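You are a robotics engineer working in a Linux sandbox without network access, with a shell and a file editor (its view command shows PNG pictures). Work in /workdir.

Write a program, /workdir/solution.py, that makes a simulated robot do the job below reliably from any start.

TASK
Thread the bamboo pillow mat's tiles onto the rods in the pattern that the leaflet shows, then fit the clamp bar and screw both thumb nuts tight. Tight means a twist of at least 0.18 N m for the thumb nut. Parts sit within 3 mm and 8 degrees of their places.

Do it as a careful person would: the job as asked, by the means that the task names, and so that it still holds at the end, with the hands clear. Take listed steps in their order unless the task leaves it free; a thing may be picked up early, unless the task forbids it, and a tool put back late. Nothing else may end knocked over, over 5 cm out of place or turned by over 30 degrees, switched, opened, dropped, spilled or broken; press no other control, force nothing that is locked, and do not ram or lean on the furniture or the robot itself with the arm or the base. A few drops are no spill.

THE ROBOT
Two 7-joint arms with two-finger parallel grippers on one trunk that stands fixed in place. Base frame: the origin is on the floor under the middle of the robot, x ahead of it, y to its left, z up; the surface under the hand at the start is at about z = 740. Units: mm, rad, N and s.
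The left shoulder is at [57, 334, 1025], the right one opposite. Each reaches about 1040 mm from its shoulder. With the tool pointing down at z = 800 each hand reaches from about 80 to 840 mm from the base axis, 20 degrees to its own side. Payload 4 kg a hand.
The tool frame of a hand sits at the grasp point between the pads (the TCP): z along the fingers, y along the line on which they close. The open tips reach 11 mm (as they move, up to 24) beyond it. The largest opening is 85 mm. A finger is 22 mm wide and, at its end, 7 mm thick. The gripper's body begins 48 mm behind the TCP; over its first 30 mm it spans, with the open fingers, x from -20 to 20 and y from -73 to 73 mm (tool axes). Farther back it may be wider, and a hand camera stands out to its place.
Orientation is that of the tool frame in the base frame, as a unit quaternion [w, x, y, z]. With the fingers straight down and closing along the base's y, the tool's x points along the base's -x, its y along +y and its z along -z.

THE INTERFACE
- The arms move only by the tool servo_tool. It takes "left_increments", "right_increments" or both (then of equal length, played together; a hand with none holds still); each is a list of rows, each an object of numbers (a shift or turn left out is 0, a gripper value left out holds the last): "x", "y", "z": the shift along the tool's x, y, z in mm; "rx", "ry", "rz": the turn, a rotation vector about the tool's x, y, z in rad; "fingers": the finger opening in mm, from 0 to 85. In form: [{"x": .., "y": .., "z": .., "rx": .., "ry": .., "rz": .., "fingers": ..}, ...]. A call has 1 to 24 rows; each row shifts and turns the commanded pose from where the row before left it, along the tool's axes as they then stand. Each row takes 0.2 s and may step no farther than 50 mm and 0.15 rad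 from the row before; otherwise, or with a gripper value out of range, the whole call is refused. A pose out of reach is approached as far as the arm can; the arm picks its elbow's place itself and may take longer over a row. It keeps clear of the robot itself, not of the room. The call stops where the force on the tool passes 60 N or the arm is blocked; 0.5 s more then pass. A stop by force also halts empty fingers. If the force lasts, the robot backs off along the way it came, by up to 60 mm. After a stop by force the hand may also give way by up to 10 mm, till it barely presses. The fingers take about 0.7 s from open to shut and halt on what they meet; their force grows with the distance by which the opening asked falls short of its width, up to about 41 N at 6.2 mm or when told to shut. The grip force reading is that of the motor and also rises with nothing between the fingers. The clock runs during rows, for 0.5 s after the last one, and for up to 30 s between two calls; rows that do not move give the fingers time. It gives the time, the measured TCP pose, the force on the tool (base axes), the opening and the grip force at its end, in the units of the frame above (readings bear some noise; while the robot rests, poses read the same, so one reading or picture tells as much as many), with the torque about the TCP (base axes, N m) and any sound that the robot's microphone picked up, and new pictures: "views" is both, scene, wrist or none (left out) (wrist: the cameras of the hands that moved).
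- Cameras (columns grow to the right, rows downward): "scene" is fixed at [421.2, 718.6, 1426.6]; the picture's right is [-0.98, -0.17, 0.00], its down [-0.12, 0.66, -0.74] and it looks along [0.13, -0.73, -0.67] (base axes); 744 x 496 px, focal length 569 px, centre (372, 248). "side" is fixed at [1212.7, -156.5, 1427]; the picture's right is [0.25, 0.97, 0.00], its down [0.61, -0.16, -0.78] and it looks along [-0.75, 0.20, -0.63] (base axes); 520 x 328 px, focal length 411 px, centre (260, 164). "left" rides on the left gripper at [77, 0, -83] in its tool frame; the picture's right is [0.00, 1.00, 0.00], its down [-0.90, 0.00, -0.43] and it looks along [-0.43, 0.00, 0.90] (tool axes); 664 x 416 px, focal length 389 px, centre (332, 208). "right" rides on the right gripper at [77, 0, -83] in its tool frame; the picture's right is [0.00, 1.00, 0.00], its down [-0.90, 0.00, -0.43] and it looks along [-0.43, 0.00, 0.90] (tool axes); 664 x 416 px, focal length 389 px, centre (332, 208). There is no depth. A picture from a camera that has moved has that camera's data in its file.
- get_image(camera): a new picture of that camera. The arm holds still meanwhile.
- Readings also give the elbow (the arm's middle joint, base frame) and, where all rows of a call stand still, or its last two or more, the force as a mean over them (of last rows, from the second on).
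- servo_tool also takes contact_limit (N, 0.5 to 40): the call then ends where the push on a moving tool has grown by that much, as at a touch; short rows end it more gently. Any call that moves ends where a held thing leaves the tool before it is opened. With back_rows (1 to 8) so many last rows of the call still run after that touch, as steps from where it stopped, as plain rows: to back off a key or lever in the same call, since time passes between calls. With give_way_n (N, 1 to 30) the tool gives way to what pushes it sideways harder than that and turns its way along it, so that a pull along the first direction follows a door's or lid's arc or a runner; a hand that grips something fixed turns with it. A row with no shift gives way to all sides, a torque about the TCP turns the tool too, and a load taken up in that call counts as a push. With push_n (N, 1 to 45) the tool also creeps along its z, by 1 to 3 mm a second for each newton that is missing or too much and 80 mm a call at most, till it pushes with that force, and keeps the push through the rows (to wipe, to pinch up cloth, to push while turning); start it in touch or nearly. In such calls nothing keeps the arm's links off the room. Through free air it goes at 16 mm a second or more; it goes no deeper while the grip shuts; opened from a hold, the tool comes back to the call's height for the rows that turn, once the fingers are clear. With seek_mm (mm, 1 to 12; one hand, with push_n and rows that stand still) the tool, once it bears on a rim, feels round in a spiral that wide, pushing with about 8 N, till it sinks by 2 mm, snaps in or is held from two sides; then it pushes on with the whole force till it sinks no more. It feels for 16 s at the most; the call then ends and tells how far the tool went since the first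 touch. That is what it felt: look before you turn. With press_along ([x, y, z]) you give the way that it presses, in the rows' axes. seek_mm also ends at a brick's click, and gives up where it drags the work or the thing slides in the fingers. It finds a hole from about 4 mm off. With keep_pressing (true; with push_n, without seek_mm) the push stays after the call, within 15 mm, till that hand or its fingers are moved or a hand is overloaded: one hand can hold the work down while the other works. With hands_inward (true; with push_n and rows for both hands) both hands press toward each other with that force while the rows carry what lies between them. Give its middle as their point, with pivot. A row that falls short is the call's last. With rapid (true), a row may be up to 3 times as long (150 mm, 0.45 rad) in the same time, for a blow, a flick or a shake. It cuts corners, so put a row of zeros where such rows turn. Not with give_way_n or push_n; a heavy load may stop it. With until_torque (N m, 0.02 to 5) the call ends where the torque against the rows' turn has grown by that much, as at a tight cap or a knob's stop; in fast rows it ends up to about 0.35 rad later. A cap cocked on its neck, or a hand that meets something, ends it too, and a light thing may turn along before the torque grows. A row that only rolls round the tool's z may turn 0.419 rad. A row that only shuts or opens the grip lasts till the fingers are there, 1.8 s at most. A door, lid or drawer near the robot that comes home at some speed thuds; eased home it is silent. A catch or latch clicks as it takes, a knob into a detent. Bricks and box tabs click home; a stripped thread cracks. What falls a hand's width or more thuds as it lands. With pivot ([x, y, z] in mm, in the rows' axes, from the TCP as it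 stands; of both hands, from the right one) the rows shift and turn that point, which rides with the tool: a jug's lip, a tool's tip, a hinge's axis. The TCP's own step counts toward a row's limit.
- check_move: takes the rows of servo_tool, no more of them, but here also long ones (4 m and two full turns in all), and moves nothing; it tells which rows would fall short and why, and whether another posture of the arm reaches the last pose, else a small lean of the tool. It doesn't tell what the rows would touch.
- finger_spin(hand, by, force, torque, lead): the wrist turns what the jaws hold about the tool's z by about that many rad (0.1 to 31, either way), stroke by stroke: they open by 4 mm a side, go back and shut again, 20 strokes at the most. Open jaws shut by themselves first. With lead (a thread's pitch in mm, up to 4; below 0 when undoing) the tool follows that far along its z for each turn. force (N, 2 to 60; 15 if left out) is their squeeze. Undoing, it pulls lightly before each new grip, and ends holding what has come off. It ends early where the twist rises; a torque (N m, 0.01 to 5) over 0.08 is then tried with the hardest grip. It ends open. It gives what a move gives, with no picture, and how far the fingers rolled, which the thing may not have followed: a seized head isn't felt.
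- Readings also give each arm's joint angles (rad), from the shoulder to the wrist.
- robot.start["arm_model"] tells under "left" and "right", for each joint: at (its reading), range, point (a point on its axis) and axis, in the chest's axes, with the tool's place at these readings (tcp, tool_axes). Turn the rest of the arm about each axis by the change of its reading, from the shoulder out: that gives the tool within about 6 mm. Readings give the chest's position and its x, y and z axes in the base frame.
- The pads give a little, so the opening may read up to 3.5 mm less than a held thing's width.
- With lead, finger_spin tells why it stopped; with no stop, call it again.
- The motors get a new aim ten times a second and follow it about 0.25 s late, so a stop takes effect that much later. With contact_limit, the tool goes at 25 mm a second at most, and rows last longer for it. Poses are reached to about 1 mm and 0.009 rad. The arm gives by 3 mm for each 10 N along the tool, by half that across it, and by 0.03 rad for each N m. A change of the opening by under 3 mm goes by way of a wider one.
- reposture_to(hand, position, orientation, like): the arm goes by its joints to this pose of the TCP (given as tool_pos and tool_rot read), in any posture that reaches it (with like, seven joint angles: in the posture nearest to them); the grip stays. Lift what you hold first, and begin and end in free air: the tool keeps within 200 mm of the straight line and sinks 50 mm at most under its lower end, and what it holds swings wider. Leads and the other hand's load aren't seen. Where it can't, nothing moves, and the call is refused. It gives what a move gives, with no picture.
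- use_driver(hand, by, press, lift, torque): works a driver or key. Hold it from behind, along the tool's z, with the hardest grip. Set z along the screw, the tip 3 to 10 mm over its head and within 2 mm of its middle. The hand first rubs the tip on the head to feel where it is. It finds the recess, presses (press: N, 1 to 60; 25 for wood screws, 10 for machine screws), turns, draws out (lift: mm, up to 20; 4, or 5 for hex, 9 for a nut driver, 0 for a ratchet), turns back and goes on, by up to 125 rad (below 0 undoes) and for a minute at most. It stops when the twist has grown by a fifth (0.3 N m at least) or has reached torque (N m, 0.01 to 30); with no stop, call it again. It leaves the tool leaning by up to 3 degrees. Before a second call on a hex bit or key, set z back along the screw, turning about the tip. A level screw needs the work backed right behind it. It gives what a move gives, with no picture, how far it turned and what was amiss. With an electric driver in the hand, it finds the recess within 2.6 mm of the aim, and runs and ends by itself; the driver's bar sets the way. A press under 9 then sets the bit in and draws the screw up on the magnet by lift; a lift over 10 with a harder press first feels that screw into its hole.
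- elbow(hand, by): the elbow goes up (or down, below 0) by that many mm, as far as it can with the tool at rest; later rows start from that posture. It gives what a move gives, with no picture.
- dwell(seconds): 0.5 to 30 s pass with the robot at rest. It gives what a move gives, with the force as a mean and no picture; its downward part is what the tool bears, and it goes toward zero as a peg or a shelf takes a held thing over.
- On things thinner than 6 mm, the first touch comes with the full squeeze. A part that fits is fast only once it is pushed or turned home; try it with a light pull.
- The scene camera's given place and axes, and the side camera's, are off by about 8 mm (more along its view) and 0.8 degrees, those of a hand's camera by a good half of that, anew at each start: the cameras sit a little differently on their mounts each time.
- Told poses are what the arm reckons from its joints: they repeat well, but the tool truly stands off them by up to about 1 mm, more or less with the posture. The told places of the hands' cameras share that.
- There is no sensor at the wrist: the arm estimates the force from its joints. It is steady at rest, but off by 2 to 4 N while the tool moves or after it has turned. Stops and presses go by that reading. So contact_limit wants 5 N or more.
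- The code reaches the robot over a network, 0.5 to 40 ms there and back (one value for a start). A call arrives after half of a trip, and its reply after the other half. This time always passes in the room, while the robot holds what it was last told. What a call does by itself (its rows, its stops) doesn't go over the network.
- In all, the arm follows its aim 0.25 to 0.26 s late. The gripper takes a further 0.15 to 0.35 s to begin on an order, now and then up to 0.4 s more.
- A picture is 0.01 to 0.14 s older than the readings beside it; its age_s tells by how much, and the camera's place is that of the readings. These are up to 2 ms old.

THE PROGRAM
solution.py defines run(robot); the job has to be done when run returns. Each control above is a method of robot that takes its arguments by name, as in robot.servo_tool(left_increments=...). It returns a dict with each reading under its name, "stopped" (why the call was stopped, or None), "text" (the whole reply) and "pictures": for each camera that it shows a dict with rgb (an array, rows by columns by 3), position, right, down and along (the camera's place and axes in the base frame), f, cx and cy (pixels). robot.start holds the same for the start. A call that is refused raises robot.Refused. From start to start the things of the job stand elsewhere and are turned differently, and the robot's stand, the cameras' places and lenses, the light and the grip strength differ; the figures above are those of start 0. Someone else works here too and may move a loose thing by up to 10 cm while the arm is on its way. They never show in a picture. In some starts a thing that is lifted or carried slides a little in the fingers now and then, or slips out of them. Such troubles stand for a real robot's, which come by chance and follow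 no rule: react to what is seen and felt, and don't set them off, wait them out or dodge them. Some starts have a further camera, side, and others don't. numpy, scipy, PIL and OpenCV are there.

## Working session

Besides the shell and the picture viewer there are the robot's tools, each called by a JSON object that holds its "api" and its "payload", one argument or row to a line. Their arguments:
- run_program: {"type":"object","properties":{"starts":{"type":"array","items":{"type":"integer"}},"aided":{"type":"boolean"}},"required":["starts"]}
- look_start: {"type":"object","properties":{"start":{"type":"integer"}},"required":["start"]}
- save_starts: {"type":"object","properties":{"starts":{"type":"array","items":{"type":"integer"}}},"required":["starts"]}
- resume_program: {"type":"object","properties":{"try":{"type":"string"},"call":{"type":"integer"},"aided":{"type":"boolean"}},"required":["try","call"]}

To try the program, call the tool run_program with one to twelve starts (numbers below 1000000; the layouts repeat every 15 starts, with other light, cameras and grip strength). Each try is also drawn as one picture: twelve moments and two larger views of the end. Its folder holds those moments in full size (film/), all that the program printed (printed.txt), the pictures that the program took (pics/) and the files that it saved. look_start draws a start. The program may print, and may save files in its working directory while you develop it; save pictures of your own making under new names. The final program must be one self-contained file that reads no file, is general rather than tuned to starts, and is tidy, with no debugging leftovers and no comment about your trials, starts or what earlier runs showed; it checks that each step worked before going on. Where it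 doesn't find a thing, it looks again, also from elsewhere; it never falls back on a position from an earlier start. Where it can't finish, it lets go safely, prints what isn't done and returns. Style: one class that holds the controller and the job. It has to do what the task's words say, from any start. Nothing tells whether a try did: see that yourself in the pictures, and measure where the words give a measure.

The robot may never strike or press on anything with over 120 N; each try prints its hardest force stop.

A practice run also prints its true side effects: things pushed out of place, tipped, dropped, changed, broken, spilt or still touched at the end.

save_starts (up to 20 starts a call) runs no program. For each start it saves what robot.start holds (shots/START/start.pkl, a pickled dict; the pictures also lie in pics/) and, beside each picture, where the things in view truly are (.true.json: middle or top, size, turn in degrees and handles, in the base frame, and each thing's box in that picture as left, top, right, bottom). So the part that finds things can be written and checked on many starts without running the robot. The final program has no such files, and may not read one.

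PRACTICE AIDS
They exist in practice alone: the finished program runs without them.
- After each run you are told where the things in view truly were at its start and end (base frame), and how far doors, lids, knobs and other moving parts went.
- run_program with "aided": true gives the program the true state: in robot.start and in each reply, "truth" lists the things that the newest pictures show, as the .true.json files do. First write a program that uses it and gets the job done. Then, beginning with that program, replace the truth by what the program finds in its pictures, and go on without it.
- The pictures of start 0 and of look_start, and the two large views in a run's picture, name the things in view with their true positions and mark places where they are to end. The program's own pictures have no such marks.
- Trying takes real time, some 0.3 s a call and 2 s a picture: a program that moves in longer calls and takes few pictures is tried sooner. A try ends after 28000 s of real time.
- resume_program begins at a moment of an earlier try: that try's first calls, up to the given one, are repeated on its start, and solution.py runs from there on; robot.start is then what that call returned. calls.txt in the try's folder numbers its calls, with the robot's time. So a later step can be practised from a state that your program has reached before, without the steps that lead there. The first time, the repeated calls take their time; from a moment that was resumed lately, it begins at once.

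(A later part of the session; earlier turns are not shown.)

```bash
cd /workdir && sed -n 322,570p dev/p2_job.py
```

```text
    def shoot(self, arm):
        picture = self.robot.get_image(camera=arm.name)["pictures"][arm.name]
        return Record(arm=arm, picture=picture, tool=self.measured(arm), width=self.reading(arm, "width"))

    def view_of(self, shot):
        view = make_view(shot.picture, shot.arm.mount, shot.arm.table_colour)
        view.whole = Record(**vars(view))
        return without(view, [placed(shot.tool, grid(*box)) for box in finger_boxes(shot.width)])

    def look(self, arm):
        return self.view_of(self.shoot(arm))

    def shoot_at(self, arm, target, swing=0.0, distance=400):
        """A picture of a place on the table, from the arm's side of it or swung round from there."""
        target = np.append(target[:2], TABLE)
        back = unit((arm.shoulder - target) * [1, 1, 0])
        straight = pointing_down(target, np.arctan2(back[1], back[0]) + arm.side * swing)
        for lean, extra in product((0, 0.15, -0.15, 0.3, -0.3, 0.45, -0.45, 0.6), (0, 50)):
            sight = CAMERA + (distance + extra) * unit(np.array([-0.33, 0, 1]))
            tool = shifted(straight, 0, lean * np.cross(UP, back)) @ frame(-sight)
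            if (within_reach(arm, tool) and headroom(tool, arm.opening, arm.load) >= 0
                    and room(tool, arm.opening, arm.load, self.leaflet_points()) > 25):
                opening = None if arm.load or arm.opening < 1 else 0
                return self.shoot(arm) if self.travel(arm, tool, opening) else None
        return None

    def mat_views(self, arm):
        """Views of the mat: from both its sides near where the hand is, then from farther off."""
        start = column(arm, arm.aim, arm.opening, arm.load)[-1]
        sides = sorted((1, -1), key=lambda side: side * arm.block[:3, 1] @ (place_of(start) - arm.shoulder))
        for side in sides:
            tool = in_range(arm, shifted(start, side * 120 * arm.block[:3, 1]))
            if room(tool, arm.opening, arm.load, self.leaflet_points()) > 20 and self.travel(arm, tool):
                yield self.look(arm)
        for swing in (0.5, 1.9, -1.4):
            shot = self.shoot_at(arm, place_of(self.block), swing, 420)
            if shot:
                yield self.view_of(shot)

    def nearer_arm(self, point):
        return min(self.arms, key=lambda arm: norm(arm.shoulder[:2] - point[:2]) - 80 * (arm is self.active))

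    def fit_block(self, view, guess, spread, reaches):
        """The block's pose, true at the height of the rods' tips, if the view bears it out."""
        boxes = [bounds(slot.kind) + (slot.x, 0, slot.z) for slot in self.slots if slot.done]
        found = fit(view, block_model(placed(inv(guess), place_of(view.pose)), boxes), guess, spread, reaches)
        if found.score < 0.6 or len(found.matches.points) < 30:
            return None
        return standing(placed(found.pose, ROD_TOPS.min() * UP), yaw_of(found.pose))

    def set_block(self, pose):
        self.block = standing(place_of(pose), yaw_of(pose))
        for arm in self.arms:
            arm.block = self.block

    def calibrate_cameras(self, shots):
        """Works out how the cameras sit on their mounts; gives the names of those that saw the block."""
        for arm in self.arms:
            arm.mount = np.eye(4)
        marks = [thing for shot in shots for thing in find_marked(self.view_of(shot)) if thing.kind == "block"]
        if not marks:
            return []
        block = max(marks[-4:], key=lambda thing: thing.score).pose
        for least in (0.5, 0.6):
            cameras = [int(shot.arm is self.arms[1]) for shot in shots]
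            block, mounts, scores = calibrate([self.view_of(shot) for shot in shots], cameras, block)
            shots = [shot for shot, score in zip(shots, scores) if score > least]
            if not shots:
                return []
        self.set_block(block)
        for arm, mount in zip(self.arms, mounts):
            arm.mount = mount
        return [shot.arm.name for shot in shots]

    def note_leaflet(self, views):
        sightings = [thing for view in views for thing in find_marked(view) if thing.kind == "leaflet"]
        if sightings:
            self.leaflet = max(sightings, key=lambda thing: thing.score).pose

    def missing(self):
        """The kinds of which fewer loose parts are known than are still needed."""
        wanted = [slot.kind for slot in self.slots if not slot.done]
        kinds = [part.kind for part in self.parts] + [arm.load.kind for arm in self.arms if arm.load]
        return [kind for kind in PARTS if kinds.count(kind) < wanted.count(kind)]

    def note(self, view, fallen=()):
        """Brings the list of loose parts up to date with what a view shows."""
        view = without(view, self.fixtures())
        known = []
        for part in self.parts:
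            seen, inside, _ = cover(view, placed(part.pose, body(part.kind)), view.masks[PARTS[part.kind].colour])
            if seen < 0.95 or inside > 0.05:
                known.append((part.score, part))
        known += [(part.score + 0.3, part) for part in find_parts(view)]
        view = without(view, [placed(part.pose, body(part.kind)) for _, part in known])
        known += [(part.score, part) for kind in fallen for part in find_fallen(view, kind)]
        self.parts = distinct(part for _, part in sorted(known, key=lambda entry: -entry[0]))

    def search(self, found, near, most=None):
        """Looks over the table, from near a place outward and then from other sides, till found() holds."""
        places = sorted(grid((340, -440), (860, 440), 190), key=lambda place: norm(place - near[:2]))
        for swing, place in list(product((0.5, 1.9, -1.4), [near[:2]] + places))[:most]:
            if found():
                break
            shot = self.shoot_at(self.nearer_arm(place), place, swing, 340)
            if shot:
                view = self.view_of(shot)
                if self.leaflet is None:
                    self.note_leaflet([view])
                self.note(view, self.missing())
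        return found()

    def survey(self):
        """Finds the block, the leaflet and the parts, and calibrates both hand cameras."""
        shots = []
        for swing, aside in ((0.5, 210), (1.6, 60), (-1.2, 380)):
            for arm, x in product(self.arms, (400, 620, 830)):
                shots.append(self.shoot_at(arm, np.array([x, aside * arm.side]), swing))
            shots = [shot for shot in shots if shot]
            for arm in self.arms:
                colours = [chroma(shot.picture["rgb"][:250:2, ::2]) for shot in shots if shot.arm is arm]
                arm.table_colour = np.median(np.reshape(colours, (-1, 2)), 0)
            if self.calibrate_cameras(shots):
                break
        else:
            raise Stuck("the block with the rods is nowhere to be seen")
        self.note_leaflet(map(self.view_of, shots))
        seen = []
        for swings in ((0.3, 1.7, 3.1, 4.5), (1.0, 2.4, -0.5, -1.1)):
            for arm, swing in product(self.arms[::-1], swings):
                if seen.count(arm.name) < 3:
                    shots.append(self.shoot_at(arm, place_of(self.block), swing, 340))
            shots = [shot for shot in shots if shot]
            seen = self.calibrate_cameras(shots)
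        views = [self.view_of(shot) for shot in shots]
        self.note_leaflet(views)
        for view in views:
            self.note(view)

    def measure_load(self, arm, view):
        """Finds how the part sits in the fingers, also if it has slid."""
        tool = self.measured(arm)
        found = find_held(view.whole, arm.load.kind, tool, arm.load.held)
        if found.score > 0.4:
            arm.load.held = inv(tool) @ found.pose
        return found.score > 0.4

    def measure_block(self, arm, view):
        """Finds the block as this arm's camera has it in its present posture."""
        if arm.load:
            view = without(view, [placed(self.measured(arm) @ arm.load.held, body(arm.load.kind))])
        pose = self.fit_block(view, arm.block, (1.2, 1.5, 0.7, 0.004, 0.002, 0.01), (6, 4, 3, 2, 2))
        if pose is not None:
            arm.block = self.block = pose
        return pose is not None

    def find_block(self, arm):
        """Looks for the block from other sides, at its place and wherever its red mark shows."""
        for view in self.mat_views(arm):
            if self.measure_block(arm, view):
                return
            for guess in [thing.pose for thing in find_marked(view) if thing.kind == "block"] + [self.block]:
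                pose = self.fit_block(view, guess, (10, 10, 0.5, 0.001, 0.001, 0.05), (12, 8, 5, 3, 2, 2))
                if pose is not None:
                    self.set_block(pose)
                    return
        raise Stuck("the block with the rods is no longer to be seen")

    # ------------------------------------------------------------ planning

    def delivery(self, arm, slot, held, width):
        """The best way round to bring a part onto its rods, and the height at which to let it go."""
        rods, board, boxes = self.rod_points(), self.leaflet_points(), hand_boxes(width)
        lift = NUT_START if slot.kind == "nut" else slot.z
        ways = []
        for turned in np.arange(0, 2 * PI, PI / 6 if slot.kind == "nut" else PI):
            top = over(arm, slot, held, turned, SAFE - TABLE)
            if not within_reach(arm, top) or (slot.kind != "nut" and abs(held[1, 1]) < 0.9):
                continue
            for drop in range(0, 81 if slot.kind in PATTERN[0] else 1, 3):
                low = over(arm, slot, held, turned, lift + drop)
                if clearance(low, boxes, rods) > 3.2:
                    if within_reach(arm, low) and clearance(low, boxes, board) > 12:
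                        state = posture(arm, top)
                        cost = (max(drop - 63, 0) / 20 + max(state.stretch - 690, 0) / 60
                                + abs(state.roll) / 20 + (abs(state.roll) > 2.8))
                        ways.append(Record(turned=turned, height=lift + drop, cost=cost))
                    break
        return min(ways, key=lambda way: way.cost, default=None)

    def effort(self, arm, grip):
        state = posture(arm, grip.tool)
        return (2 * abs(grip.tilt) + (grip.tilt < 0) / 10 + 6 * abs(grip.skew) + (arm is not self.active) / 4
                + abs(state.roll) / 20 + (abs(state.roll) > 2.8) / 2 + max(state.stretch - 690, 0) / 60
                + max(-arm.side * grip.tool[1, 3], 0) / 400 + grip.part.misses)

    def direct_grips(self, slot, parts, known):
        """Grips by which a part can go straight onto its rods, the easiest first."""
        ways = []
        for arm, part in product(self.arms, parts):
            for grip in grips(part) if upright(part.pose) else ():
                if abs(grip.tilt) < 0.6 and reachable(arm, grip.tool):
                    key = arm.name, grip.tilt, grip.width
                    if key not in known:
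                        known[key] = self.delivery(arm, slot, grip.held, grip.width)
                    if known[key]:
                        grip.arm, grip.cost = arm, self.effort(arm, grip) + known[key].cost
                        ways.append(grip)
        return sorted(ways, key=lambda grip: grip.cost)

    def reachable_grips(self, parts):
        found = [Record(**vars(grip), arm=arm) for part in parts for grip in grips(part)
                 for arm in self.arms if reachable(arm, grip.tool)]
        return sorted(found, key=lambda grip: self.effort(grip.arm, grip))

    def free_spots(self, grip, ways):
        """Free places to set a gripped part down on in one of some ways, the handiest first."""
        arm, points, ways = grip.arm, self.obstacles(grip.part), possible(grip, ways)
        best = np.array([500, np.clip(self.block[1, 3], -100, 100)])
        for at in sorted(grid((340, -320), (660, 320), 40), key=lambda at: norm(at - best)):
            if not ways or norm(points[:, :2] - at, axis=1).min() < 55:
                continue
            for yaw, way in product(np.arange(8) * PI / 4, ways):
                down = setting_down(grip, way, at, yaw)
                if (reachable(arm, down.tool) and posture(arm, down.tool).bend > 0.5
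                        and grip_room(arm, down, points) > 15):
                    yield down

    def relay_spot(self, slot, grip, ways, known):
        """A place for a gripped part from which it can go onto its rods, or else be righted."""
        points = self.obstacles(grip.part)
        for down in self.free_spots(grip, ways):
            if upright(down.part.pose):
                onward = self.direct_grips(slot, [down.part], known)[:2]
            else:
                onward = [way for way in self.reachable_grips([down.part]) if possible(way, righting(down.part))]
            if any(grip_room(way.arm, way, points) > 15 for way in onward):
                return down
        return None

    def plan(self, slot):
        """Chooses a part, an arm and a grip; a part that cannot go straight on is first righted or moved."""
        parts, known = [part for part in self.parts if part.kind == slot.kind], {}
        points = {id(part): self.obstacles(part) for part in parts}
        direct, indirect, rooms = self.direct_grips(slot, parts, known), self.reachable_grips(parts), {}
        for least, (choice, ways) in product((7.0, 3.0, 1.5), ((direct, None), (indirect, righting),
                                                               (indirect, as_it_lies))):
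            for grip in choice:
```

```bash
cd /workdir && sed -n 1,340p dev/p1_vision.py
```

```text
"""Builds the bamboo pillow mat: four rows of tiles, the clamp bar and two thumb nuts.

Lengths are in mm and angles in rad; a pose is a 4 x 4 matrix. The block's frame has its origin
on the table under the middle rod, with x along the rods and away from the red mark. A part's
frame has its origin in the middle of its underside, with x along its length and z along its holes.
"""
from itertools import product
from types import SimpleNamespace as Record

import cv2
import numpy as np
from numpy.linalg import inv, norm
from scipy.ndimage import map_coordinates
from scipy.spatial.transform import Rotation

PI = np.pi
X, Y, UP = np.eye(3)
TABLE = 740.0

# The leaflet's pattern: rows from the bottom up, each from the red mark on.
PATTERN = (("light", "dark", "light", "green"),
           ("green", "dark", "dark", "light"),
           ("light", "dark", "light", "green"),
           ("green", "light", "light", "dark"))

PITCH = 26.0
RODS = PITCH * np.arange(-3, 4)
ROD_TOPS = np.array([160.0, 148, 148, 148, 148, 148, 160])
ROD_RADIUS = 2.3
BASE = 16.0
BEVEL = 2.1
BLOCK = np.array([[-110.1, -37.45, 0], [108.9, 37.45, BASE]])
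MARK = np.array([[-102.1, -33.2, BASE + 0.3], [-71.6, -16.9, BASE + 0.3]])

# Size, places of the holes, their radius, the radius of the upright corners, the height of a
# narrow hub that the part stands on, and colour.
PARTS = {
    "light": Record(size=(49.5, 12.9, 30), holes=(-13, 13), bore=3.1, corner=3.0, hub=0.0, colour="yellow"),
    "dark": Record(size=(49.5, 12.9, 30), holes=(-13, 13), bore=3.1, corner=3.0, hub=0.0, colour="brown"),
    "green": Record(size=(23.5, 12.9, 30), holes=(0,), bore=3.1, corner=3.0, hub=0.0, colour="green"),
    "bar": Record(size=(188, 16, 12), holes=tuple(RODS), bore=3.1, corner=0.0, hub=0.0, colour="blue"),
    "nut": Record(size=(26.2, 26.2, 15), holes=(0,), bore=2.4, corner=13.1, hub=6.0, colour="yellow"),
}
HUB_RADIUS = 7.0

# Hue range in degrees and least saturation, both taken against the table's colour.
COLOURS = {"green": (-145, -90, 0.16), "yellow": (-90, -49, 0.22), "brown": (-49, 12, 0.11),
           "red": (-14, 20, 0.5), "blue": (105, 170, 0.12)}

# The leaflet's board, and the plan of the block printed on it, along and up the board.
BOARD = np.array([[-211.0, 0], [211, 304]])
BOARD_LEAN = 0.506
PLAN = np.array([[-196.0, 16.9], [-10.4, 79.4]])
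PLAN_MARK = (-29.6, 27.2)
PLAN_NUT = (-37.4, 48.1)

UPPER_ARM, FOREARM, HAND = 421.0, 314.0, 309.4


# ---------------------------------------------------------------- geometry

def frame(at=(0, 0, 0), rotation=(0, 0, 0)):
    pose = np.eye(4)
    pose[:3, :3] = cv2.Rodrigues(np.array(rotation, float))[0]
    pose[:3, 3] = at
    return pose


def place_of(pose):
    return pose[:3, 3]


def rotation_of(pose):
    return Rotation.from_matrix(pose[:3, :3]).as_rotvec()


def yaw_of(pose):
    return np.arctan2(pose[1, 0], pose[0, 0])


def heading_of(tool):
    """The side of the tool that its camera is on, whatever its tilt."""
    return np.arctan2(tool[0, 1], -tool[1, 1])


def standing(at, yaw):
    return frame((at[0], at[1], TABLE), yaw * UP)


def pointing_down(at, heading, tilt=0.0):
    """A tool pose; a tilt above zero swings the fingers toward the camera's side."""
    return frame(at, heading * UP) @ frame(rotation=PI * X) @ frame(rotation=tilt * Y)


def placed(pose, points):
    return np.asarray(points, float) @ pose[:3, :3].T + pose[:3, 3]


def shifted(pose, by, rotation=(0, 0, 0)):
    """A pose moved along the base's axes and turned about its own origin."""
    moved = frame(rotation=rotation) @ pose
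    moved[:3, 3] = place_of(pose) + by
    return moved


def apart(a, b):
    return norm(place_of(a) - place_of(b))


def between(a, b, step, turn=0.14):
    """Even steps from one pose to another, without the first."""
    shift, rotation = place_of(b) - place_of(a), rotation_of(b @ inv(a))
    count = int(np.ceil(max(norm(shift) / step, norm(rotation) / turn) - 1e-6))
    return [shifted(a, shift * k / count, rotation * k / count) for k in range(1, count + 1)]


def unit(v):
    return v / np.maximum(norm(v, axis=-1, keepdims=True), 1e-9)


def wrap(angle, period=2 * PI):
    return (angle + period / 2) % period - period / 2


def circle(count):
    angles = (np.arange(count) + 0.5) * 2 * PI / count
    return np.c_[np.cos(angles), np.sin(angles), np.zeros(count)]


def grid(low, high, step=np.inf):
    """Points that fill a box; with no step, its corners."""
    axes = [np.linspace(a, b, 1 if a == b else 2 + int((b - a) // step)) for a, b in zip(low, high)]
    return np.stack(np.meshgrid(*axes), -1).reshape(-1, len(axes))


def bounds(kind):
    length, width, height = PARTS[kind].size
    return np.array([[-length / 2, -width / 2, 0], [length / 2, width / 2, height]])


def core(kind):
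    return bounds(kind) + [[3], [-3]]


def overlap(a, b):
    points, (low, high) = placed(inv(b.pose) @ a.pose, grid(*core(a.kind), 5)), core(b.kind)
    return ((points > low) & (points < high)).all(1).any()


def distinct(parts):
    """Of parts that would fill the same space, the one that comes first."""
    kept = []
    for part in parts:
        twins = [other for other in kept if apart(part.pose, other.pose) < 130 and overlap(part, other)]
        for twin in twins:
            twin.misses = max(twin.misses, part.misses)
        kept += [] if twins else [part]
    return kept


def body(kind):
    """Points whose convex hull is the part."""
    part, normals = PARTS[kind], circle(24)
    ring = np.sign(normals) * (bounds(kind)[1] - part.corner) + part.corner * normals
    return np.r_[HUB_RADIUS * normals if part.hub else ring, ring + part.hub * UP, ring + part.size[2] * UP]


def upside_down(kind):
    return frame(PARTS[kind].size[2] * UP, PI * X)


def on_side(kind):
    """The pose of a part that lies on its side, about its middle on the table."""
    _, width, height = PARTS[kind].size
    return frame((0, height / 2, width / 2), PI / 2 * X)


def fallen_poses(kind):
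    length, _, height = PARTS[kind].size
    if kind == "bar":
        return [on_side(kind)]
    if kind == "nut":
        return [on_side(kind), on_side(kind) @ upside_down(kind)]
    return [on_side(kind), frame((-height / 2, 0, length / 2), PI / 2 * Y)]


def on_board(points):
    u, v = np.asarray(points, float).reshape(-1, 2).T
    return np.c_[v * np.sin(BOARD_LEAN), u, v * np.cos(BOARD_LEAN)]


def leaflet_shape():
    """Points on the leaflet's board, on the props behind it and on its foot."""
    board = on_board(grid(*BOARD, 16))
    props = [board[abs(board[:, 1]) < 140] * [1, 1, share] for share in (0.25, 0.5, 0.75)]
    return np.vstack([board, *props, grid((0, BOARD[0, 0], 2), (190, BOARD[1, 0], 2), 16)])


def hidden(eye, points, boxes):
    """Which of the points lie behind one of the boxes."""
    reached = (boxes - eye) / (points - eye + 1e-9)[:, None, None]
    enter, leave = reached.min(2).max(2), reached.max(2).min(2)
    return (enter < np.minimum(leave, 1)).any(1)


# ---------------------------------------------------------------- the hand and the arm

def fingertip(opening):
    """How far the fingers reach beyond the TCP."""
    return 24 - 13 * (max(opening - 10, 0) / 75) ** 2


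def finger_boxes(opening):
    inner, tip = opening / 2, fingertip(opening)
    one = np.array([[[-11, inner, tip - 38], [11, inner + 8, tip]],
                    [[-9, inner, tip - 38], [9, inner + 16, tip - 12]],
                    [[-20, inner, -48], [20, inner + 30, tip - 38]]])
    return np.r_[one, np.sort(one * [1, -1, 1], axis=1)]


def hand_boxes(opening):
    """Boxes in the tool's frame that hold the fingers, the gripper's body, camera and wrist."""
    half = max(68, opening / 2 + 31)
    return np.r_[finger_boxes(opening), [
        [[-20, -half, -100], [20, half, -48]],
        [[-46, -28, -330], [46, 28, -78]], [[-28, -46, -330], [28, 46, -78]],
        [[-38, -38, -330], [38, 38, -78]], [[-62, -18, -120], [-38, 18, -70]],
        [[40, -22, -130], [112, 22, -78]], [[40, -48, -175], [98, 48, -135]]]]


def lowest(tool, opening):
    return (place_of(tool)[2] + (hand_boxes(opening) * tool[2, :3]).min(1).sum(1)).min()


def clearance(tool, boxes, points):
    """The least distance from the boxes, which ride on the tool, to the points."""
    local = placed(inv(tool), points)
    local = local[((local > boxes[:, 0].min(0) - 30) & (local < boxes[:, 1].max(0) + 30)).all(1), None]
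    outside = np.maximum(np.maximum(boxes[:, 0] - local, local - boxes[:, 1]), 0)
    return np.sqrt((outside ** 2).sum(-1).min(initial=30 ** 2))


def posture(arm, tool):
    """The arm's stretch, the lean of its upper arm and its wrist's bend and roll, with the elbow up."""
    reach = placed(tool, -HAND * UP) - arm.shoulder
    stretch, ahead = norm(reach), unit(reach)
    left = unit(np.cross(UP, ahead))
    raised = unit(np.cross(ahead, left) + 0.2 * arm.side * left)
    cosine = np.clip((stretch ** 2 + FOREARM ** 2 - UPPER_ARM ** 2) / (2 * stretch * FOREARM), -1, 1)
    forearm = cosine * ahead - np.sqrt(1 - cosine ** 2) * raised
    hinge = unit(np.cross(forearm, tool[:3, 2]))
    bend = np.arccos(np.clip(forearm @ tool[:3, 2], -1, 1))
    roll = np.arctan2(-hinge @ tool[:3, 0], -hinge @ tool[:3, 1])
    lean = (reach - FOREARM * forearm) @ np.cross(left, UP) / UPPER_ARM
    return Record(stretch=stretch, lean=lean, bend=bend, roll=roll, folded=hinge @ left < -0.1)


def too_far(arm, tool):
    state = posture(arm, tool)
    return state.stretch > 718 or state.bend > 1.95


def too_near(arm, tool):
    state = posture(arm, tool)
    return state.stretch < 280 or state.lean < 0.2


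def within_reach(arm, tool):
    state = posture(arm, tool)
    return not (too_far(arm, tool) or too_near(arm, tool) or state.folded or state.bend < 0.3)


# ---------------------------------------------------------------- pictures

def chroma(rgb):
    logs = np.log(cv2.GaussianBlur(rgb.astype(np.float32), (0, 0), 0.8) + 6)
    return logs[..., [0, 2]] - logs[..., 1:2]


def told_camera(picture):
    u, _, vt = np.linalg.svd(np.array([picture["right"], picture["down"], picture["along"]]).T)
    pose = frame(picture["position"])
    pose[:3, :3] = u @ vt
    return pose


def make_view(picture, mount, table_colour):
    """A picture with its camera's true pose, its colour masks and what is clear to see."""
    rgb = picture["rgb"].astype(np.float32)
    relative = chroma(rgb) - table_colour
    hue, saturation = np.degrees(np.arctan2(relative[..., 1], relative[..., 0])), norm(relative, axis=2)
    masks = {name: (hue >= low) & (hue < high) & (saturation > least)
             for name, (low, high, least) in COLOURS.items()}
    return Record(pose=told_camera(picture) @ mount, f=picture["f"], rgb=rgb, masks=masks,
                  centre=np.array([picture["cx"], picture["cy"]]) - 0.5, clear=np.ones(hue.shape, bool))


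def project(view, points):
    local = (points - place_of(view.pose)) @ view.pose[:3, :3]
    return local[..., :2] / np.maximum(local[..., 2:], 1.0) * view.f + view.centre


def at_height(view, pixel, z):
    ray = view.pose[:3, :3] @ np.append((pixel - view.centre) / view.f, 1)
    return place_of(view.pose) + ray * (z - view.pose[2, 3]) / min(ray[2], -1e-3)


def pixels_per_mm(view, point):
    return view.f / max((point - place_of(view.pose)) @ view.pose[:3, 2], 1.0)


def sample(image, pixels):
    return map_coordinates(image, [pixels[..., 1], pixels[..., 0]], order=1, mode="nearest")


def in_sight(view, pixels, border=2):
    height, width = view.clear.shape
    u, v = np.round(pixels).astype(int).T
    inside = (u >= border) & (u < width - border) & (v >= border) & (v < height - border)
    return inside & view.clear[v.clip(0, height - 1), u.clip(0, width - 1)]


def silhouette(view, points):
    return cv2.convexHull(project(view, points).clip(-3000, 3000).astype(np.float32))[:, 0]


def without(view, bodies, margin=3):
    """The view with the silhouettes of some convex bodies left out."""
    clear = view.clear.astype(np.uint8)
    for points in bodies:
        polygon = np.round(silhouette(view, points)).astype(np.int32)
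        cv2.fillConvexPoly(clear, polygon, 0)
        cv2.polylines(clear, [polygon], True, 0, 2 * margin)
    return Record(**{**vars(view), "clear": clear > 0})


def cover(view, points, mask, rim=4.0):
    """How a convex body's silhouette lies on a mask.

    Gives the share of it that is in sight, the share of that on the mask, and the share of a
```

```bash
cd /workdir && sed -n 341,700p dev/p1_vision.py; cat dev/p3_dev.py; cat dev/e6.py; cat /tmp/ed.py; cat dev/lib.py
```

```text
    rim around it that is on the mask too.
    """
    hull = silhouette(view, points)
    rim = int(np.clip(rim * pixels_per_mm(view, points.mean(0)), 2, 14))
    low = np.maximum(hull.min(0).astype(int) - rim - 1, 0)
    high = np.minimum(hull.max(0).astype(int) + rim + 2, mask.shape[::-1])
    if (high - low).min() < 3:
        return 0.0, 0.0, 0.0
    window = np.s_[low[1]:high[1], low[0]:high[0]]
    labels = np.zeros(mask[window].shape, np.uint8)
    polygon = np.round((hull - low) * 16).astype(np.int32)
    cv2.polylines(labels, [polygon], True, 1, 2 * rim, shift=4)
    cv2.fillConvexPoly(labels, polygon, 2, shift=4)
    labels[~view.clear[window]] = 0
    inside, around = mask[window][labels == 2], mask[window][labels == 1]
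    if not len(inside) or not len(around):
        return 0.0, 0.0, 0.0
    return min(len(inside) / max(cv2.contourArea(hull), 1), 1.0), inside.mean(), around.mean()


def likeness(view, points, mask, least_seen=0.7):
    seen, inside, around = cover(view, points, mask)
    return inside - around if seen >= least_seen else -1.0


def blobs(mask, least):
    _, _, stats, centres = cv2.connectedComponentsWithStats(mask.astype(np.uint8))
    return [(centre, stat) for centre, stat in zip(centres[1:], stats[1:]) if stat[4] >= least]


# ---------------------------------------------------------------- fitting edges

def edge(points, face_a, face_b, radius=0.0, coloured=True):
    """Rows of a point, the normals of the two faces that meet there and the rounding between.

    The last column tells whether the thing's own colour lies inside the edge.
    """
    return np.c_[np.hstack(np.broadcast_arrays(points, face_a, face_b)), [[radius, coloured]] * len(points)]


def marking(points, face, across):
    """An edge within one face, such as a hole's rim."""
    return edge(points, face, face + 0.01 * across, coloured=False)


def line(start, end, step):
    count = int(norm(np.subtract(end, start)) // step)
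    return np.linspace(start, end, 2 * count + 1)[1::2]


def box_edges(low, high, radius, step, axes=(0, 1, 2)):
    rows = []
    for axis, sign_a, sign_b in product(axes, (-1, 1), (-1, 1)):
        along, a, b = np.roll(np.eye(3), -axis, 0) * [[1], [sign_a], [sign_b]]
        half = (high - low) / 2 - radius
        centre = (low + high) / 2 + (a + b) * half
        rows.append(edge(line(centre - along * half, centre + along * half, step), a, b, radius))
    return np.vstack(rows)


def part_model(kind):
    part, (low, high) = PARTS[kind], bounds(kind)
    flat, height = (high - part.corner) * [1, 1, 0], high[2] * UP
    rims = box_edges(low, high, 0.0, 2.0 if high[0] < 50 else 4.0, (0, 1))
    rows = [rims[(abs(rims[:, :2]) < flat[:2]).any(1)]]
    for sx, sy in product((-1, 1), (-1, 1)):
        foot = flat * [sx, sy, 0]
        rows.append(edge(line(foot + part.hub * UP, foot + height, 2.5), sx * X, sy * Y, part.corner))
    for end, rim, face in ((height, height, UP), (0 * UP, part.hub * UP, -UP)):
        rows += [marking(hole * X + end + part.bore * circle(12), face, circle(12)) for hole in part.holes]
        if part.corner:
            normals = circle(4 * max(int(part.corner * 0.7), 2))
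            rows.append(edge(np.sign(normals) * flat + part.corner * normals + rim, face, normals))
    if part.hub:
        rows.append(marking(HUB_RADIUS * circle(20), -UP, circle(20)))
    return Record(edges=np.vstack(rows), colour=part.colour)


def block_model(eye, boxes, rods=True):
    """The edges of the block, its mark and its rods that the boxes on it do not hide from the eye."""
    rows = [box_edges(*BLOCK, BEVEL, 4.0)]
    corners = grid(*MARK)[[0, 1, 3, 2, 0]]
    rows += [marking(line(a, b, 3.0), UP, unit(np.cross(b - a, UP))) for a, b in zip(corners, corners[1:])]
    for (rod, top), sx, sy in product(zip(RODS, ROD_TOPS) if rods else (), (-1, 1), (-1, 1)):
        points = line((rod, 0, BASE + 2), (rod, 0, top - 4), 6.0)
        rows.append(edge(points, sx * X, sy * Y, ROD_RADIUS, coloured=False))
    edges = np.vstack(rows)
    grown = np.reshape(boxes, (-1, 2, 3)) + [[-2.5], [2.5]]
    return Record(edges=edges[~hidden(eye, edges[:, :3], grown)], colour="blue")


def match_edges(view, model, pose, reach):
    """Looks across each edge that should show for the strongest change nearby.

    On the outline, a change counts for more where the thing's colour ends.
    """
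    edges = model.edges
    to_eye = placed(inv(pose), place_of(view.pose)) - edges[:, :3]
    front_a, front_b = (edges[:, 3:6] * to_eye).sum(1) > 0, (edges[:, 6:9] * to_eye).sum(1) > 0
    shown = np.where(edges[:, 9] > 0, front_a != front_b, front_a | front_b)
    points, a, b, radius, coloured = np.split(edges[shown], [3, 6, 9, 10], axis=1)
    bounding = coloured * (front_a != front_b)[shown, None]
    outward = unit(np.cross(np.cross(a, b), to_eye[shown]))
    outward *= np.sign((outward * (a + b)).sum(1, keepdims=True))
    points = points + radius * outward
    pixels = project(view, placed(pose, points))
    tangents = unit(project(view, placed(pose, points + unit(np.cross(a, b)))) - pixels)
    normals = tangents[:, ::-1] * [-1, 1]
    normals[((project(view, placed(pose, points + outward)) - pixels) * normals).sum(1) < 0] *= -1
    seen = in_sight(view, pixels - 2 * normals, 3) & in_sight(view, pixels + 2 * normals, 3)
    points, pixels, tangents, normals = points[seen], pixels[seen], tangents[seen], normals[seen]

    offsets = np.arange(-reach - 2.5, reach + 2.51, 0.25)
    probes = (pixels[:, None, None] + offsets[:, None, None] * normals[:, None, None]
              + np.array([[-1.3], [0], [1.3]]) * tangents[:, None, None])
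    profiles = np.stack([sample(view.rgb[..., k], probes).mean(2) for k in range(3)], -1)
    change, offsets = norm(profiles[:, 12:-6] - profiles[:, 6:-12], axis=2), offsets[10:-10]
    before, here, after = change[:, :-2], change[:, 1:-1], change[:, 2:]
    peaks = np.where((here >= before) & (here >= after), here, 0)
    colour = sample(view.masks[model.colour].astype(np.float32), probes).mean(2)
    favour = 0.06 + bounding[seen] * (colour[:, :-20] - colour[:, 20:]).clip(0)
    best = np.arange(len(points)), (peaks * favour * np.exp(-(offsets / reach) ** 2)).argmax(1)
    bump = 0.125 * (before - after)[best] / np.minimum((before - 2 * here + after)[best], -1e-9)
    found = pixels + (offsets[best[1]] + bump.clip(-0.25, 0.25))[:, None] * normals
    return Record(points=points, pixels=found, normals=normals, weights=np.clip((peaks[best] - 4) / 10, 0, 1))


def misfit(view, matches, pose, about):
    """The matches' errors in pixels, and their change with a shift and turn in the frame 'about'."""
    points = placed(pose, matches.points)
    local = placed(inv(view.pose), points)
    errors = ((project(view, points) - matches.pixels) * matches.normals).sum(1)
    slopes = np.c_[matches.normals, -(matches.normals * local[:, :2]).sum(1) / local[:, 2]]
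    slopes = (slopes * view.f / local[:, 2:]) @ view.pose[:3, :3].T @ about[:3, :3]
    return errors, np.c_[slopes, np.cross(placed(inv(about), points), slopes)]


def twist(vector):
    return frame(vector[:3], vector[3:])


def agreement(view, matches, pose):
    """The share of a model's edges in sight that the picture bears out."""
    agree = (abs(misfit(view, matches, pose, pose)[0]) < 0.9) & (matches.weights > 0.2)
    return agree.sum() / max(len(agree), 25)


def fit(view, model, guess, spread, reaches=(6, 4, 3, 2, 2)):
    """Moves a model onto its edges in the picture; spread tells how far it may be from the guess."""
    change, stiffness = np.zeros(6), np.diag(0.5 / np.square(spread))
    for reach in reaches:
        matches = match_edges(view, model, guess @ twist(change), reach)
        for scale in (reach / 2, reach / 3, reach / 4):
            pose = guess @ twist(change)
            errors, slopes = misfit(view, matches, pose, pose)
            weighted = slopes.T * matches.weights / (1 + (errors / scale) ** 2)
            change -= np.linalg.solve(weighted @ slopes + stiffness, weighted @ errors + stiffness @ change)
    pose = guess @ twist(change)
    return Record(pose=pose, matches=matches, score=agreement(view, matches, pose))


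def calibrate(views, cameras, block):
    """Fits the bare block and the two cameras' mounts to several views at once.

    Gives the block's pose, a correction for each mount and how well each view agrees.
    """
    spread = np.r_[[30, 30, 0.01, 1e-5, 1e-5, 0.1], np.tile([4, 4, 8, 0.01, 0.01, 0.01], 2),
                   np.tile([0.5, 0.5, 0.5, 0.001, 0.001, 0.001], len(views))]
    values, stiffness = np.zeros(len(spread)), np.diag(0.5 / spread ** 2)
    mounts = [6 * (1 + camera) + np.arange(6) for camera in cameras]
    wobbles = [6 * (3 + k) + np.arange(6) for k in range(len(views))]

    def corrected():
        return block @ twist(values[:6]), [
            Record(**{**vars(view), "pose": view.pose @ twist(values[mount] + values[wobble])})
            for view, mount, wobble in zip(views, mounts, wobbles)]

    for reach, rods in ((16, False), (12, False), (8, False), (6, False), (6, True), (5, True), (4, True),
                        (3, True), (3, True), (2, True), (2, True)):
        pose, moved = corrected()
        matched = [match_edges(view, block_model(place_of(view.pose), [], rods), pose, reach) for view in moved]
        for scale in (reach / 2, reach / 3, reach / 4):
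            pose, moved = corrected()
            normal, pull = stiffness.copy(), stiffness @ values
            for view, matches, mount, wobble in zip(moved, matched, mounts, wobbles):
                errors, by_block = misfit(view, matches, pose, pose)
                by_camera = -misfit(view, matches, pose, view.pose)[1]
                slopes, columns = np.c_[by_block, by_camera, by_camera], np.r_[:6, mount, wobble]
                weighted = slopes.T * matches.weights / (1 + (errors / scale) ** 2) * (2 / reach) ** 3
                normal[np.ix_(columns, columns)] += weighted @ slopes
                pull[columns] += weighted @ errors
            values -= np.linalg.solve(normal, pull)
    pose, moved = corrected()
    scores = [agreement(view, matches, pose) * (len(matches.points) > 80) for view, matches in zip(moved, matched)]
    return pose, (twist(values[6:12]), twist(values[12:18])), np.array(scores)


MODELS = {kind: part_model(kind) for kind in PARTS}
LEAFLET = leaflet_shape()
ON_TABLE = np.array([[5, 5, 1.0], [0.004, 0.004, 0.2]])


# ---------------------------------------------------------------- finding things

def find_holes(view):
    """Small dark spots, as the pixel of their middle and the colour around them."""
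    scale = pixels_per_mm(view, at_height(view, np.array([view.centre[0], 60]), TABLE + 30))
    size = 2 * int(min(4.2 * scale, 20) + 1.5) + 1
    kernel = cv2.getStructuringElement(cv2.MORPH_ELLIPSE, (size, size))
    shade = np.log(cv2.GaussianBlur(view.rgb.mean(2), (0, 0), 0.7) + 5)
    depth = cv2.morphologyEx(shade, cv2.MORPH_BLACKHAT, kernel)
    spots = (depth > 0.28) & (depth > 0.5 * cv2.dilate(depth, kernel))
    holes = []
    for centre, (_, _, width, height, area) in blobs(spots & view.clear, 4):
        pixels = project(view, at_height(view, centre, TABLE + 20) + 4.8 * circle(16))
        expected = cv2.contourArea(pixels.astype(np.float32)) * (3 / 4.8) ** 2
        if not (0.25 < area / max(expected, 1) < 2.2 and area > 0.45 * width * height):
            continue
        if in_sight(view, pixels, 0).all():
            u, v = np.round(pixels).astype(int).T
            holes += [(centre, name) for name, mask in view.masks.items() if mask[v, u].mean() > 0.4]
    return holes


def confirm(view, kind, guess, reaches=(4, 3, 2)):
    """A part on the table near the guess, if both its edges and its colour are there."""
    found = fit(view, MODELS[kind], guess, (ON_TABLE @ abs(guess[:3, :3])).ravel(), reaches)
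    points = placed(found.pose, body(kind))
    seen, inside, around = cover(view, points, view.masks[PARTS[kind].colour])
    if seen < 0.5 or found.score < 0.5 or inside - around < 0.3:
        return None
    return Record(kind=kind, pose=found.pose, score=found.score * seen + inside - around, misses=0)


def find_parts(view):
    """The loose parts that stand on the table with their holes upright."""
    holes = find_holes(view)
    found = []
    for kind, part in PARTS.items():
        mask, shape = view.masks[part.colour], body(kind)
        spots = [at_height(view, pixel, TABLE + part.size[2]) for pixel, colour in holes if colour == part.colour]
        if len(part.holes) == 1:
            yaws = np.arange(0, PI, PI / 30) if kind == "green" else [0.0]
            guesses = [max((standing(spot, yaw) for yaw in yaws),
                           key=lambda pose: likeness(view, placed(pose, shape), mask)) for spot in spots]
        else:
            span = part.holes[-1] - part.holes[0]
            guesses = [standing((a + b) / 2, np.arctan2(*(b - a)[1::-1])) for i, a in enumerate(spots)
                       for b in spots[:i] if abs(norm(b - a) - span) < 2 + 0.05 * span]
        if part.hub:
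            guesses += [guess @ upside_down(kind) for guess in guesses]
        for guess in guesses:
            if likeness(view, placed(guess, shape), mask) > (0.55 if kind == "nut" else 0.3):
                found.append(confirm(view, kind, guess))
    return distinct(sorted((part for part in found if part and part.score > 1.42), key=lambda part: -part.score))


def find_held(view, kind, tool, held):
    """A part in the fingers. It counts as slid only where that fits the picture clearly better."""
    model, pose, across = MODELS[kind], tool @ held, abs(held[1, :3])
    found = fit(view, model, pose, np.r_[0.3 + 0.3 * across, 0.002 + 0.002 * across], (5, 3, 2, 2))
    best = found.score + 0.05
    if found.score < 0.8:
        pad = tool @ frame((0, 0, 17))
        for x, drop, tilt in product((0, -5, 5), (-3, 3, 7, 11), (0, -0.2, 0.2, -0.45, 0.45)):
            guess = shifted(pad @ frame((x, 0, 0), tilt * Y) @ inv(pad) @ pose, -drop * UP)
            slid = fit(view, model, guess, np.r_[1.5 - across, 0.003 + 0.015 * across], (8, 5, 3, 2))
            aside, down = np.split(place_of(slid.pose) - place_of(pose), [2])
            turn = norm(rotation_of(slid.pose @ inv(pose)))
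            worth = slid.score - 0.25 * turn - 0.018 * norm(aside) - 0.003 * abs(down[0])
            if worth > best:
                found, best = slid, worth
    return found


def find_fallen(view, kind):
    """Parts of a kind that lie on the table on their side or their end."""
    mask, shape = view.masks[PARTS[kind].colour] & view.clear, body(kind)
    found = []
    for pixel, stat in blobs(cv2.morphologyEx(mask.astype(np.uint8), cv2.MORPH_OPEN, np.ones((3, 3))), 60):
        area = stat[4] / pixels_per_mm(view, at_height(view, pixel, TABLE)) ** 2
        if not 0.2 < area / np.prod(sorted(PARTS[kind].size)[1:]) < 2:
            continue
        guesses = []
        for rest in fallen_poses(kind):
            spot = at_height(view, pixel, TABLE + rest[2, 3])
            guesses += [standing(spot, yaw) @ rest for yaw in np.arange(0, PI, PI / 30)]
        guesses.sort(key=lambda pose: -likeness(view, placed(pose, shape), mask))
        parts = filter(None, [confirm(view, kind, guess, (6, 4, 3, 2)) for guess in guesses[:3]])
        found += sorted((part for part in parts if part.score > 1.42), key=lambda part: -part.score)[:1]
    return found


def find_marked(view):
    """Sightings of the block and of the leaflet, which both show the red mark on blue."""
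    found = []
    blue = view.masks["blue"] | view.masks["red"]
    shapes = {"block": (grid(*BLOCK), MARK.mean(0)), "leaflet": (on_board(grid(*PLAN)), on_board(PLAN_MARK)[0])}
    for pixel, stat in blobs(view.masks["red"] & view.clear, 40):
        if not 200 < stat[4] / pixels_per_mm(view, at_height(view, pixel, TABLE + BASE)) ** 2 < 800:
            continue
        guesses = []
        for name, (shape, mark) in shapes.items():
            spot = at_height(view, pixel, TABLE + mark[2])
            yaws = np.arange(0, 2 * PI, PI / 24)
            for _ in range(3):
                poses = [standing(spot, yaw) @ frame(-mark * [1, 1, 0]) for yaw in yaws]
                scores = [likeness(view, placed(pose, shape), blue, 0.45) for pose in poses]
                yaws = yaws[np.argmax(scores)] + (yaws[1] - yaws[0]) * np.linspace(-1, 1, 9)
            pose = poses[np.argmax(scores)]
            seen = cover(view, placed(pose, shape), blue)[0]
            guesses.append(Record(kind=name, pose=pose, score=max(scores) * seen))
        block, leaflet = guesses
        printed_nut = placed(leaflet.pose, on_board(10 * circle(8)[:, :2] + PLAN_NUT))
        found.append(leaflet if cover(view, printed_nut, view.masks["yellow"])[1] > 0.4 else block)
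    return [thing for thing in found if thing.score > 0.4]


# ================================================================ development only
import pickle, time, traceback, os
np.set_printoptions(suppress=True, precision=1, linewidth=200)
LOG = open('log.txt', 'w')
SHOTS = []
VERBOSE = [False]
LIMIT = 9000


def log(*a):
    print(f'[{Proxy.n}]', *a, file=LOG, flush=True)


class Proxy:
    n = 0

    def __init__(self, robot):
        self.r, self.start, self.Refused = robot, robot.start, robot.Refused

    def __getattr__(self, name):
        def call(**kw):
            Proxy.n += 1
            out = getattr(self.r, name)(**kw)
            if out.get('stopped'):
                log('   STOPPED', out['stopped'].replace('stopped in ', '').split(';')[0][:90])
            extra = {k: v for k, v in out.items() if k not in ('t', 'text', 'pictures', 'stopped', 'truth') and not k.startswith(('left_', 'right_', 'chest', 'taken', 'stop')) and 'joints allow' not in k}
            if extra:
                log('   extra', name, extra)
            return out
        return call


def show(v):
    if isinstance(v, np.ndarray) and v.shape == (4, 4):
        return f'<{v[0,3]:.1f} {v[1,3]:.1f} {v[2,3]:.1f} y{np.degrees(yaw_of(v)):.1f}>'
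    if isinstance(v, Record):
        if hasattr(v, 'shoulder'): return v.name[0].upper()
        if hasattr(v, 'done'): return v.kind + ':' + v.name
        if hasattr(v, 'rgb') or hasattr(v, 'picture'): return 'pic'
        return '{' + ' '.join(f'{k}={show(x)}' for k, x in vars(v).items() if k not in ('matches', 'held', 'home')) + '}'
    if isinstance(v, (float, np.floating)): return f'{v:.2f}'
    if callable(v): return 'f'
    return str(v)


_fit = fit
LAST = []


def fit(*a, **k):
    LAST.append(_fit(*a, **k))
    del LAST[:-80]
    return LAST[-1]


class Dev(MatBuilder):
    def state(self):
        return {k: v for k, v in vars(self).items() if k not in ('robot', 'readings')}

    def shoot(self, arm):
        shot = super().shoot(arm)
        SHOTS.append(dict(n=Proxy.n, tag=[f.name for f in traceback.extract_stack()[-6:-1] if f.name not in ('wrapped', 'look')][-1], name=arm.name, tool=shot.tool, width=shot.width, state=pickle.dumps(self.state())))
        return shot

    def servo(self, arm, rows, aim, **options):
        t = time.time()
        ok = super().servo(arm, rows, aim, **options)
        m = self.measured(arm)
        e, r = place_of(m) - place_of(aim), rotation_of(m @ inv(aim))
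        q = self.reading(arm, 'joint angles')
        if (not ok and not self.readings['stopped']) or (ok and norm(e) > 3) or min(q[1], q[5]) < 0:
            log('   off', arm.name, ok, show(m), e, 1000 * r, q)
        if VERBOSE[0] and (arm.load or len(rows) == 1):
            log('    .', len(rows), list(options), show(m), 'e', e, 'F', self.reading(arm, 'contact_force'), 'Tz', self.reading(arm, 'wrist_torque')[2], 'w', self.reading(arm, 'width'), 'g', self.reading(arm, 'grip_force'), 'q7', q[6], 't', self.readings['t'], f'real {time.time() - t:.0f}')
        if time.time() - T0 > LIMIT:
            raise SystemError('real time is up')
        return ok

    def start_nut(self, arm, slot):
        VERBOSE[0] = True
        ok = super().start_nut(arm, slot)
        log('  start_nut ->', ok)
        return ok

    def load_height(self, arm):
        h = super().load_height(arm)
        if arm.load.kind == 'nut':
            log('   nut height', round(h, 1))
        return h

    def measure_nut(self, arm, slot):
        at = super().measure_nut(arm, slot)
        f = max(LAST[-3:], key=lambda f: f.score)
        log('  NUT', place_of(inv(arm.block) @ f.pose) if f.score > 0.55 else None, round(f.score, 2), 'real', round(time.time() - T0))
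        return at

    def calibrate_cameras(self, shots):
        seen = super().calibrate_cameras(shots)
        log('calib', len(shots), ''.join(n[0] for n in seen), *[f'{place_of(a.mount)}{1000 * rotation_of(a.mount)}' for a in self.arms])
        return seen

    def measure_load(self, arm, view):
        before = arm.load.held
        LAST.clear()
        ok = super().measure_load(arm, view)
        d = inv(before) @ arm.load.held
        log('  load', ok, 'score', f'{LAST[0].score:.2f} {max(f.score for f in LAST):.2f}', 'moved', place_of(d), (1000 * rotation_of(d)).round(), 'y', round(arm.load.held[1, 3], 1), 'w', self.reading(arm, 'width'))
        return ok

    def measure_block(self, arm, view):
        before = arm.block
        ok = super().measure_block(arm, view)
        log('  block', ok, round(LAST[-1].score, 2), len(LAST[-1].matches.points), 'moved', place_of(inv(before) @ arm.block), show(arm.block))
        return ok

    def feel(self, arm, poses, *a, **k):
        ok = super().feel(arm, poses, *a, **k)
        if not ok:
            log('   touch', show(arm.aim), 'goal', show(poses[-1]), 'F', self.reading(arm, 'contact_force'), 'w', self.reading(arm, 'width'))
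        return ok

    def install(self, slot):
        if not slot.done:
            pickle.dump(self.state(), open(f'state{Proxy.n}.pkl', 'wb'))
            VERBOSE[0] = False
            log('== install', show(slot), 't', self.readings['t'], 'real', round(time.time() - T0))
            super().install(slot)

    def survey(self):
        if self.block is None:
            super().survey()
            log('block', show(self.block), 'leaflet', show(self.leaflet))
            log('parts', len(self.parts), *[f'{p.kind}{show(p.pose)}{p.score:.1f}' for p in sorted(self.parts, key=lambda p: p.kind)])


def traced(name):
    def wrapped(self, *a, **k):
        t = time.process_time()
        out = getattr(MatBuilder, name)(self, *a, **k)
        t = time.process_time() - t
        if name not in QUIET or not out or QUIET[name]:
            log(' ', name, *([] if name in ('pick', 'plan') else map(show, a)), '->', show(out), f'cpu {t:.0f}' if t > 3 else '')
        return out
    return wrapped


QUIET = dict(pick=0, seated=0, line_up=0, go=0)
for _name in ('plan', 'pick', 'seated', 'line_up', 'set_down', 'search', 'find_block', 'go', 'fasten', 'tighten', 'release_twist', 'unwind', 'longest_stroke'):
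    if hasattr(MatBuilder, _name):
        setattr(Dev, _name, traced(_name))


def run(robot):
    global T0
    T0 = time.time()
    try:
        if RESUME:
            job = Dev.__new__(Dev)
            job.robot, job.readings = Proxy(robot), robot.start
            vars(job).update(pickle.load(open(RESUME, 'rb')))
            Proxy.n = int(RESUME.split('state')[-1][:-4])
        else:
            job = Dev(Proxy(robot))
        globals().get('experiment', Dev.run)(job)
        log('END', [s.name for s in job.slots if not s.done], 't', job.readings['t'], 'real', round(time.time() - T0))
    except Exception:
        log(traceback.format_exc())
        print('CRASH')
    pickle.dump(SHOTS, open('shots.pkl', 'wb'))


START = int(os.getcwd().split('start')[-1]) if 'start' in os.getcwd() else 0
RNG = np.random.default_rng(START)
PENDING = [False]
LIMIT = 5200


class Dropper(Dev):
    def install(self, slot):
        PENDING[0] = slot.kind in ('bar', 'nut') or RNG.random() < 0.55
        super().install(slot)

    def servo(self, arm, rows, aim, **options):
        if PENDING[0] and arm.load and not options and len(rows) > 8:
            PENDING[0] = False
            k = int(RNG.integers(5, len(rows) - 1))
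            rows[k]['fingers'] = arm.opening = arm.load.width + 14
            log('  DROP x ->', f'{k}/{len(rows)}')
        return super().servo(arm, rows, aim, **options)

    def fasten(self, slot):
        slot.done = True
        return True


def experiment(job):
    log('start', START)
    if 150 <= START < 200:
        job.__class__ = Dropper
    job.run()
def sub(path, *pairs):
    s=open(path).read()
    for a,b in zip(pairs[::2],pairs[1::2]):
        assert s.count(a)==1,(s.count(a),a[:80])
        s=s.replace(a,b)
    open(path,'w').write(s)
def block(path,start,end,new):
    s=open(path).read();assert s.count(start)==1,start
    a=s.index(start);b=s.index(end,a+1)
    open(path,'w').write(s[:a]+new+s[b:])
P1='/workdir/dev/p1_vision.py';P2='/workdir/dev/p2_job.py';P3='/workdir/dev/p3_dev.py'
import pickle,json,glob,sys,time
exec(open('/workdir/dev/p1_vision.py').read()+open('/workdir/dev/p2_job.py').read())
np.set_printoptions(suppress=True,precision=1,linewidth=170)
def rundir(r): return sorted(glob.glob(f'/workdir/runs/{r}*'),key=len)[0] if not r.startswith('/') else r
def shots(r):
    S=pickle.load(open(rundir(r)+'/shots.pkl','rb'))
    N=sorted(int(f.split('/')[-1].split('_')[0]) for h in('left','right') for f in glob.glob(rundir(r)+f'/pics/*_{h}.png'))
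    for e,k in zip(S[::-1],N[::-1]): e['k']=k
    return S
def picture(r,n,name):
    b=f'{rundir(r)}/pics/{n:03d}_{name}';p=json.load(open(b+'.json'));p['rgb']=cv2.imread(b+'.png')[...,::-1].copy();return p
def job_of(e):
    j=MatBuilder.__new__(MatBuilder);vars(j).update(pickle.loads(e['state']))
    arm=[a for a in j.arms if a.name==e['name']][0];q=Rotation.from_matrix(e['tool'][:3,:3]).as_quat()
    j.readings={arm.name+'_tool_pos':place_of(e['tool']),arm.name+'_tool_rot':q[[3,0,1,2]],arm.name+'_width':e['width']}
    return j,arm
def shot_of(r,e,arm): return Record(arm=arm,picture=picture(r,e['k'],e['name']),tool=e['tool'],width=e['width'])
def draw(v,fits=(),bodies=(),zoom=1,gamma=.75):
    im=(255*(v.rgb/255)**gamma*(0.7+0.3*v.clear[...,None])).astype(np.uint8);im=np.ascontiguousarray(cv2.resize(im,None,fx=zoom,fy=zoom,interpolation=cv2.INTER_CUBIC))
    for ff in fits:
        er=misfit(v,ff.matches,ff.pose,ff.pose)[0]
        for p,r,w in zip(project(v,placed(ff.pose,ff.matches.points)),er,ff.matches.weights):
            cv2.circle(im,tuple((((p+.5)*zoom-.5)*16).astype(int)),12,(0,255,0) if abs(r)<.9 and w>.2 else (255,0,0),-1,shift=4)
    for b in bodies: cv2.polylines(im,[(((silhouette(v,b)+.5)*zoom-.5)*16).astype(np.int32)],True,(255,0,255),shift=4)
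    return im
def sheet(ims,cols,name='a'):
    ims=list(ims)
    while len(ims)%cols: ims.append(ims[0]*0)
    cv2.imwrite(f'/workdir/v/{name}.png',np.vstack([np.hstack(ims[i:i+cols]) for i in range(0,len(ims),cols)])[...,::-1])
def top_view(j,extra=()):
    im=np.full((1000,1300,3),235,np.uint8);P=lambda p:np.c_[650-p[:,1],1150-p[:,0]].astype(np.int32)
    for p in P(j.leaflet_points()): cv2.circle(im,tuple(map(int,p)),1,(0,0,0),-1)
    cv2.fillConvexPoly(im,cv2.convexHull(P(placed(j.block,grid(*BLOCK)))),(80,100,200))
    col=dict(light=(220,190,100),dark=(120,70,40),green=(50,160,50),bar=(60,60,255),nut=(230,200,0))
    for q in j.parts: cv2.fillConvexPoly(im,cv2.convexHull(P(placed(q.pose,body(q.kind)))),col[q.kind])
    for a in j.arms: cv2.circle(im,tuple(map(int,P(a.shoulder[None])[0])),715,(200,0,0),1)
    return im
def state(R,n):
    j=MatBuilder.__new__(MatBuilder);vars(j).update(pickle.load(open(f'{rundir(R)}/state{n}.pkl','rb')));return j
```

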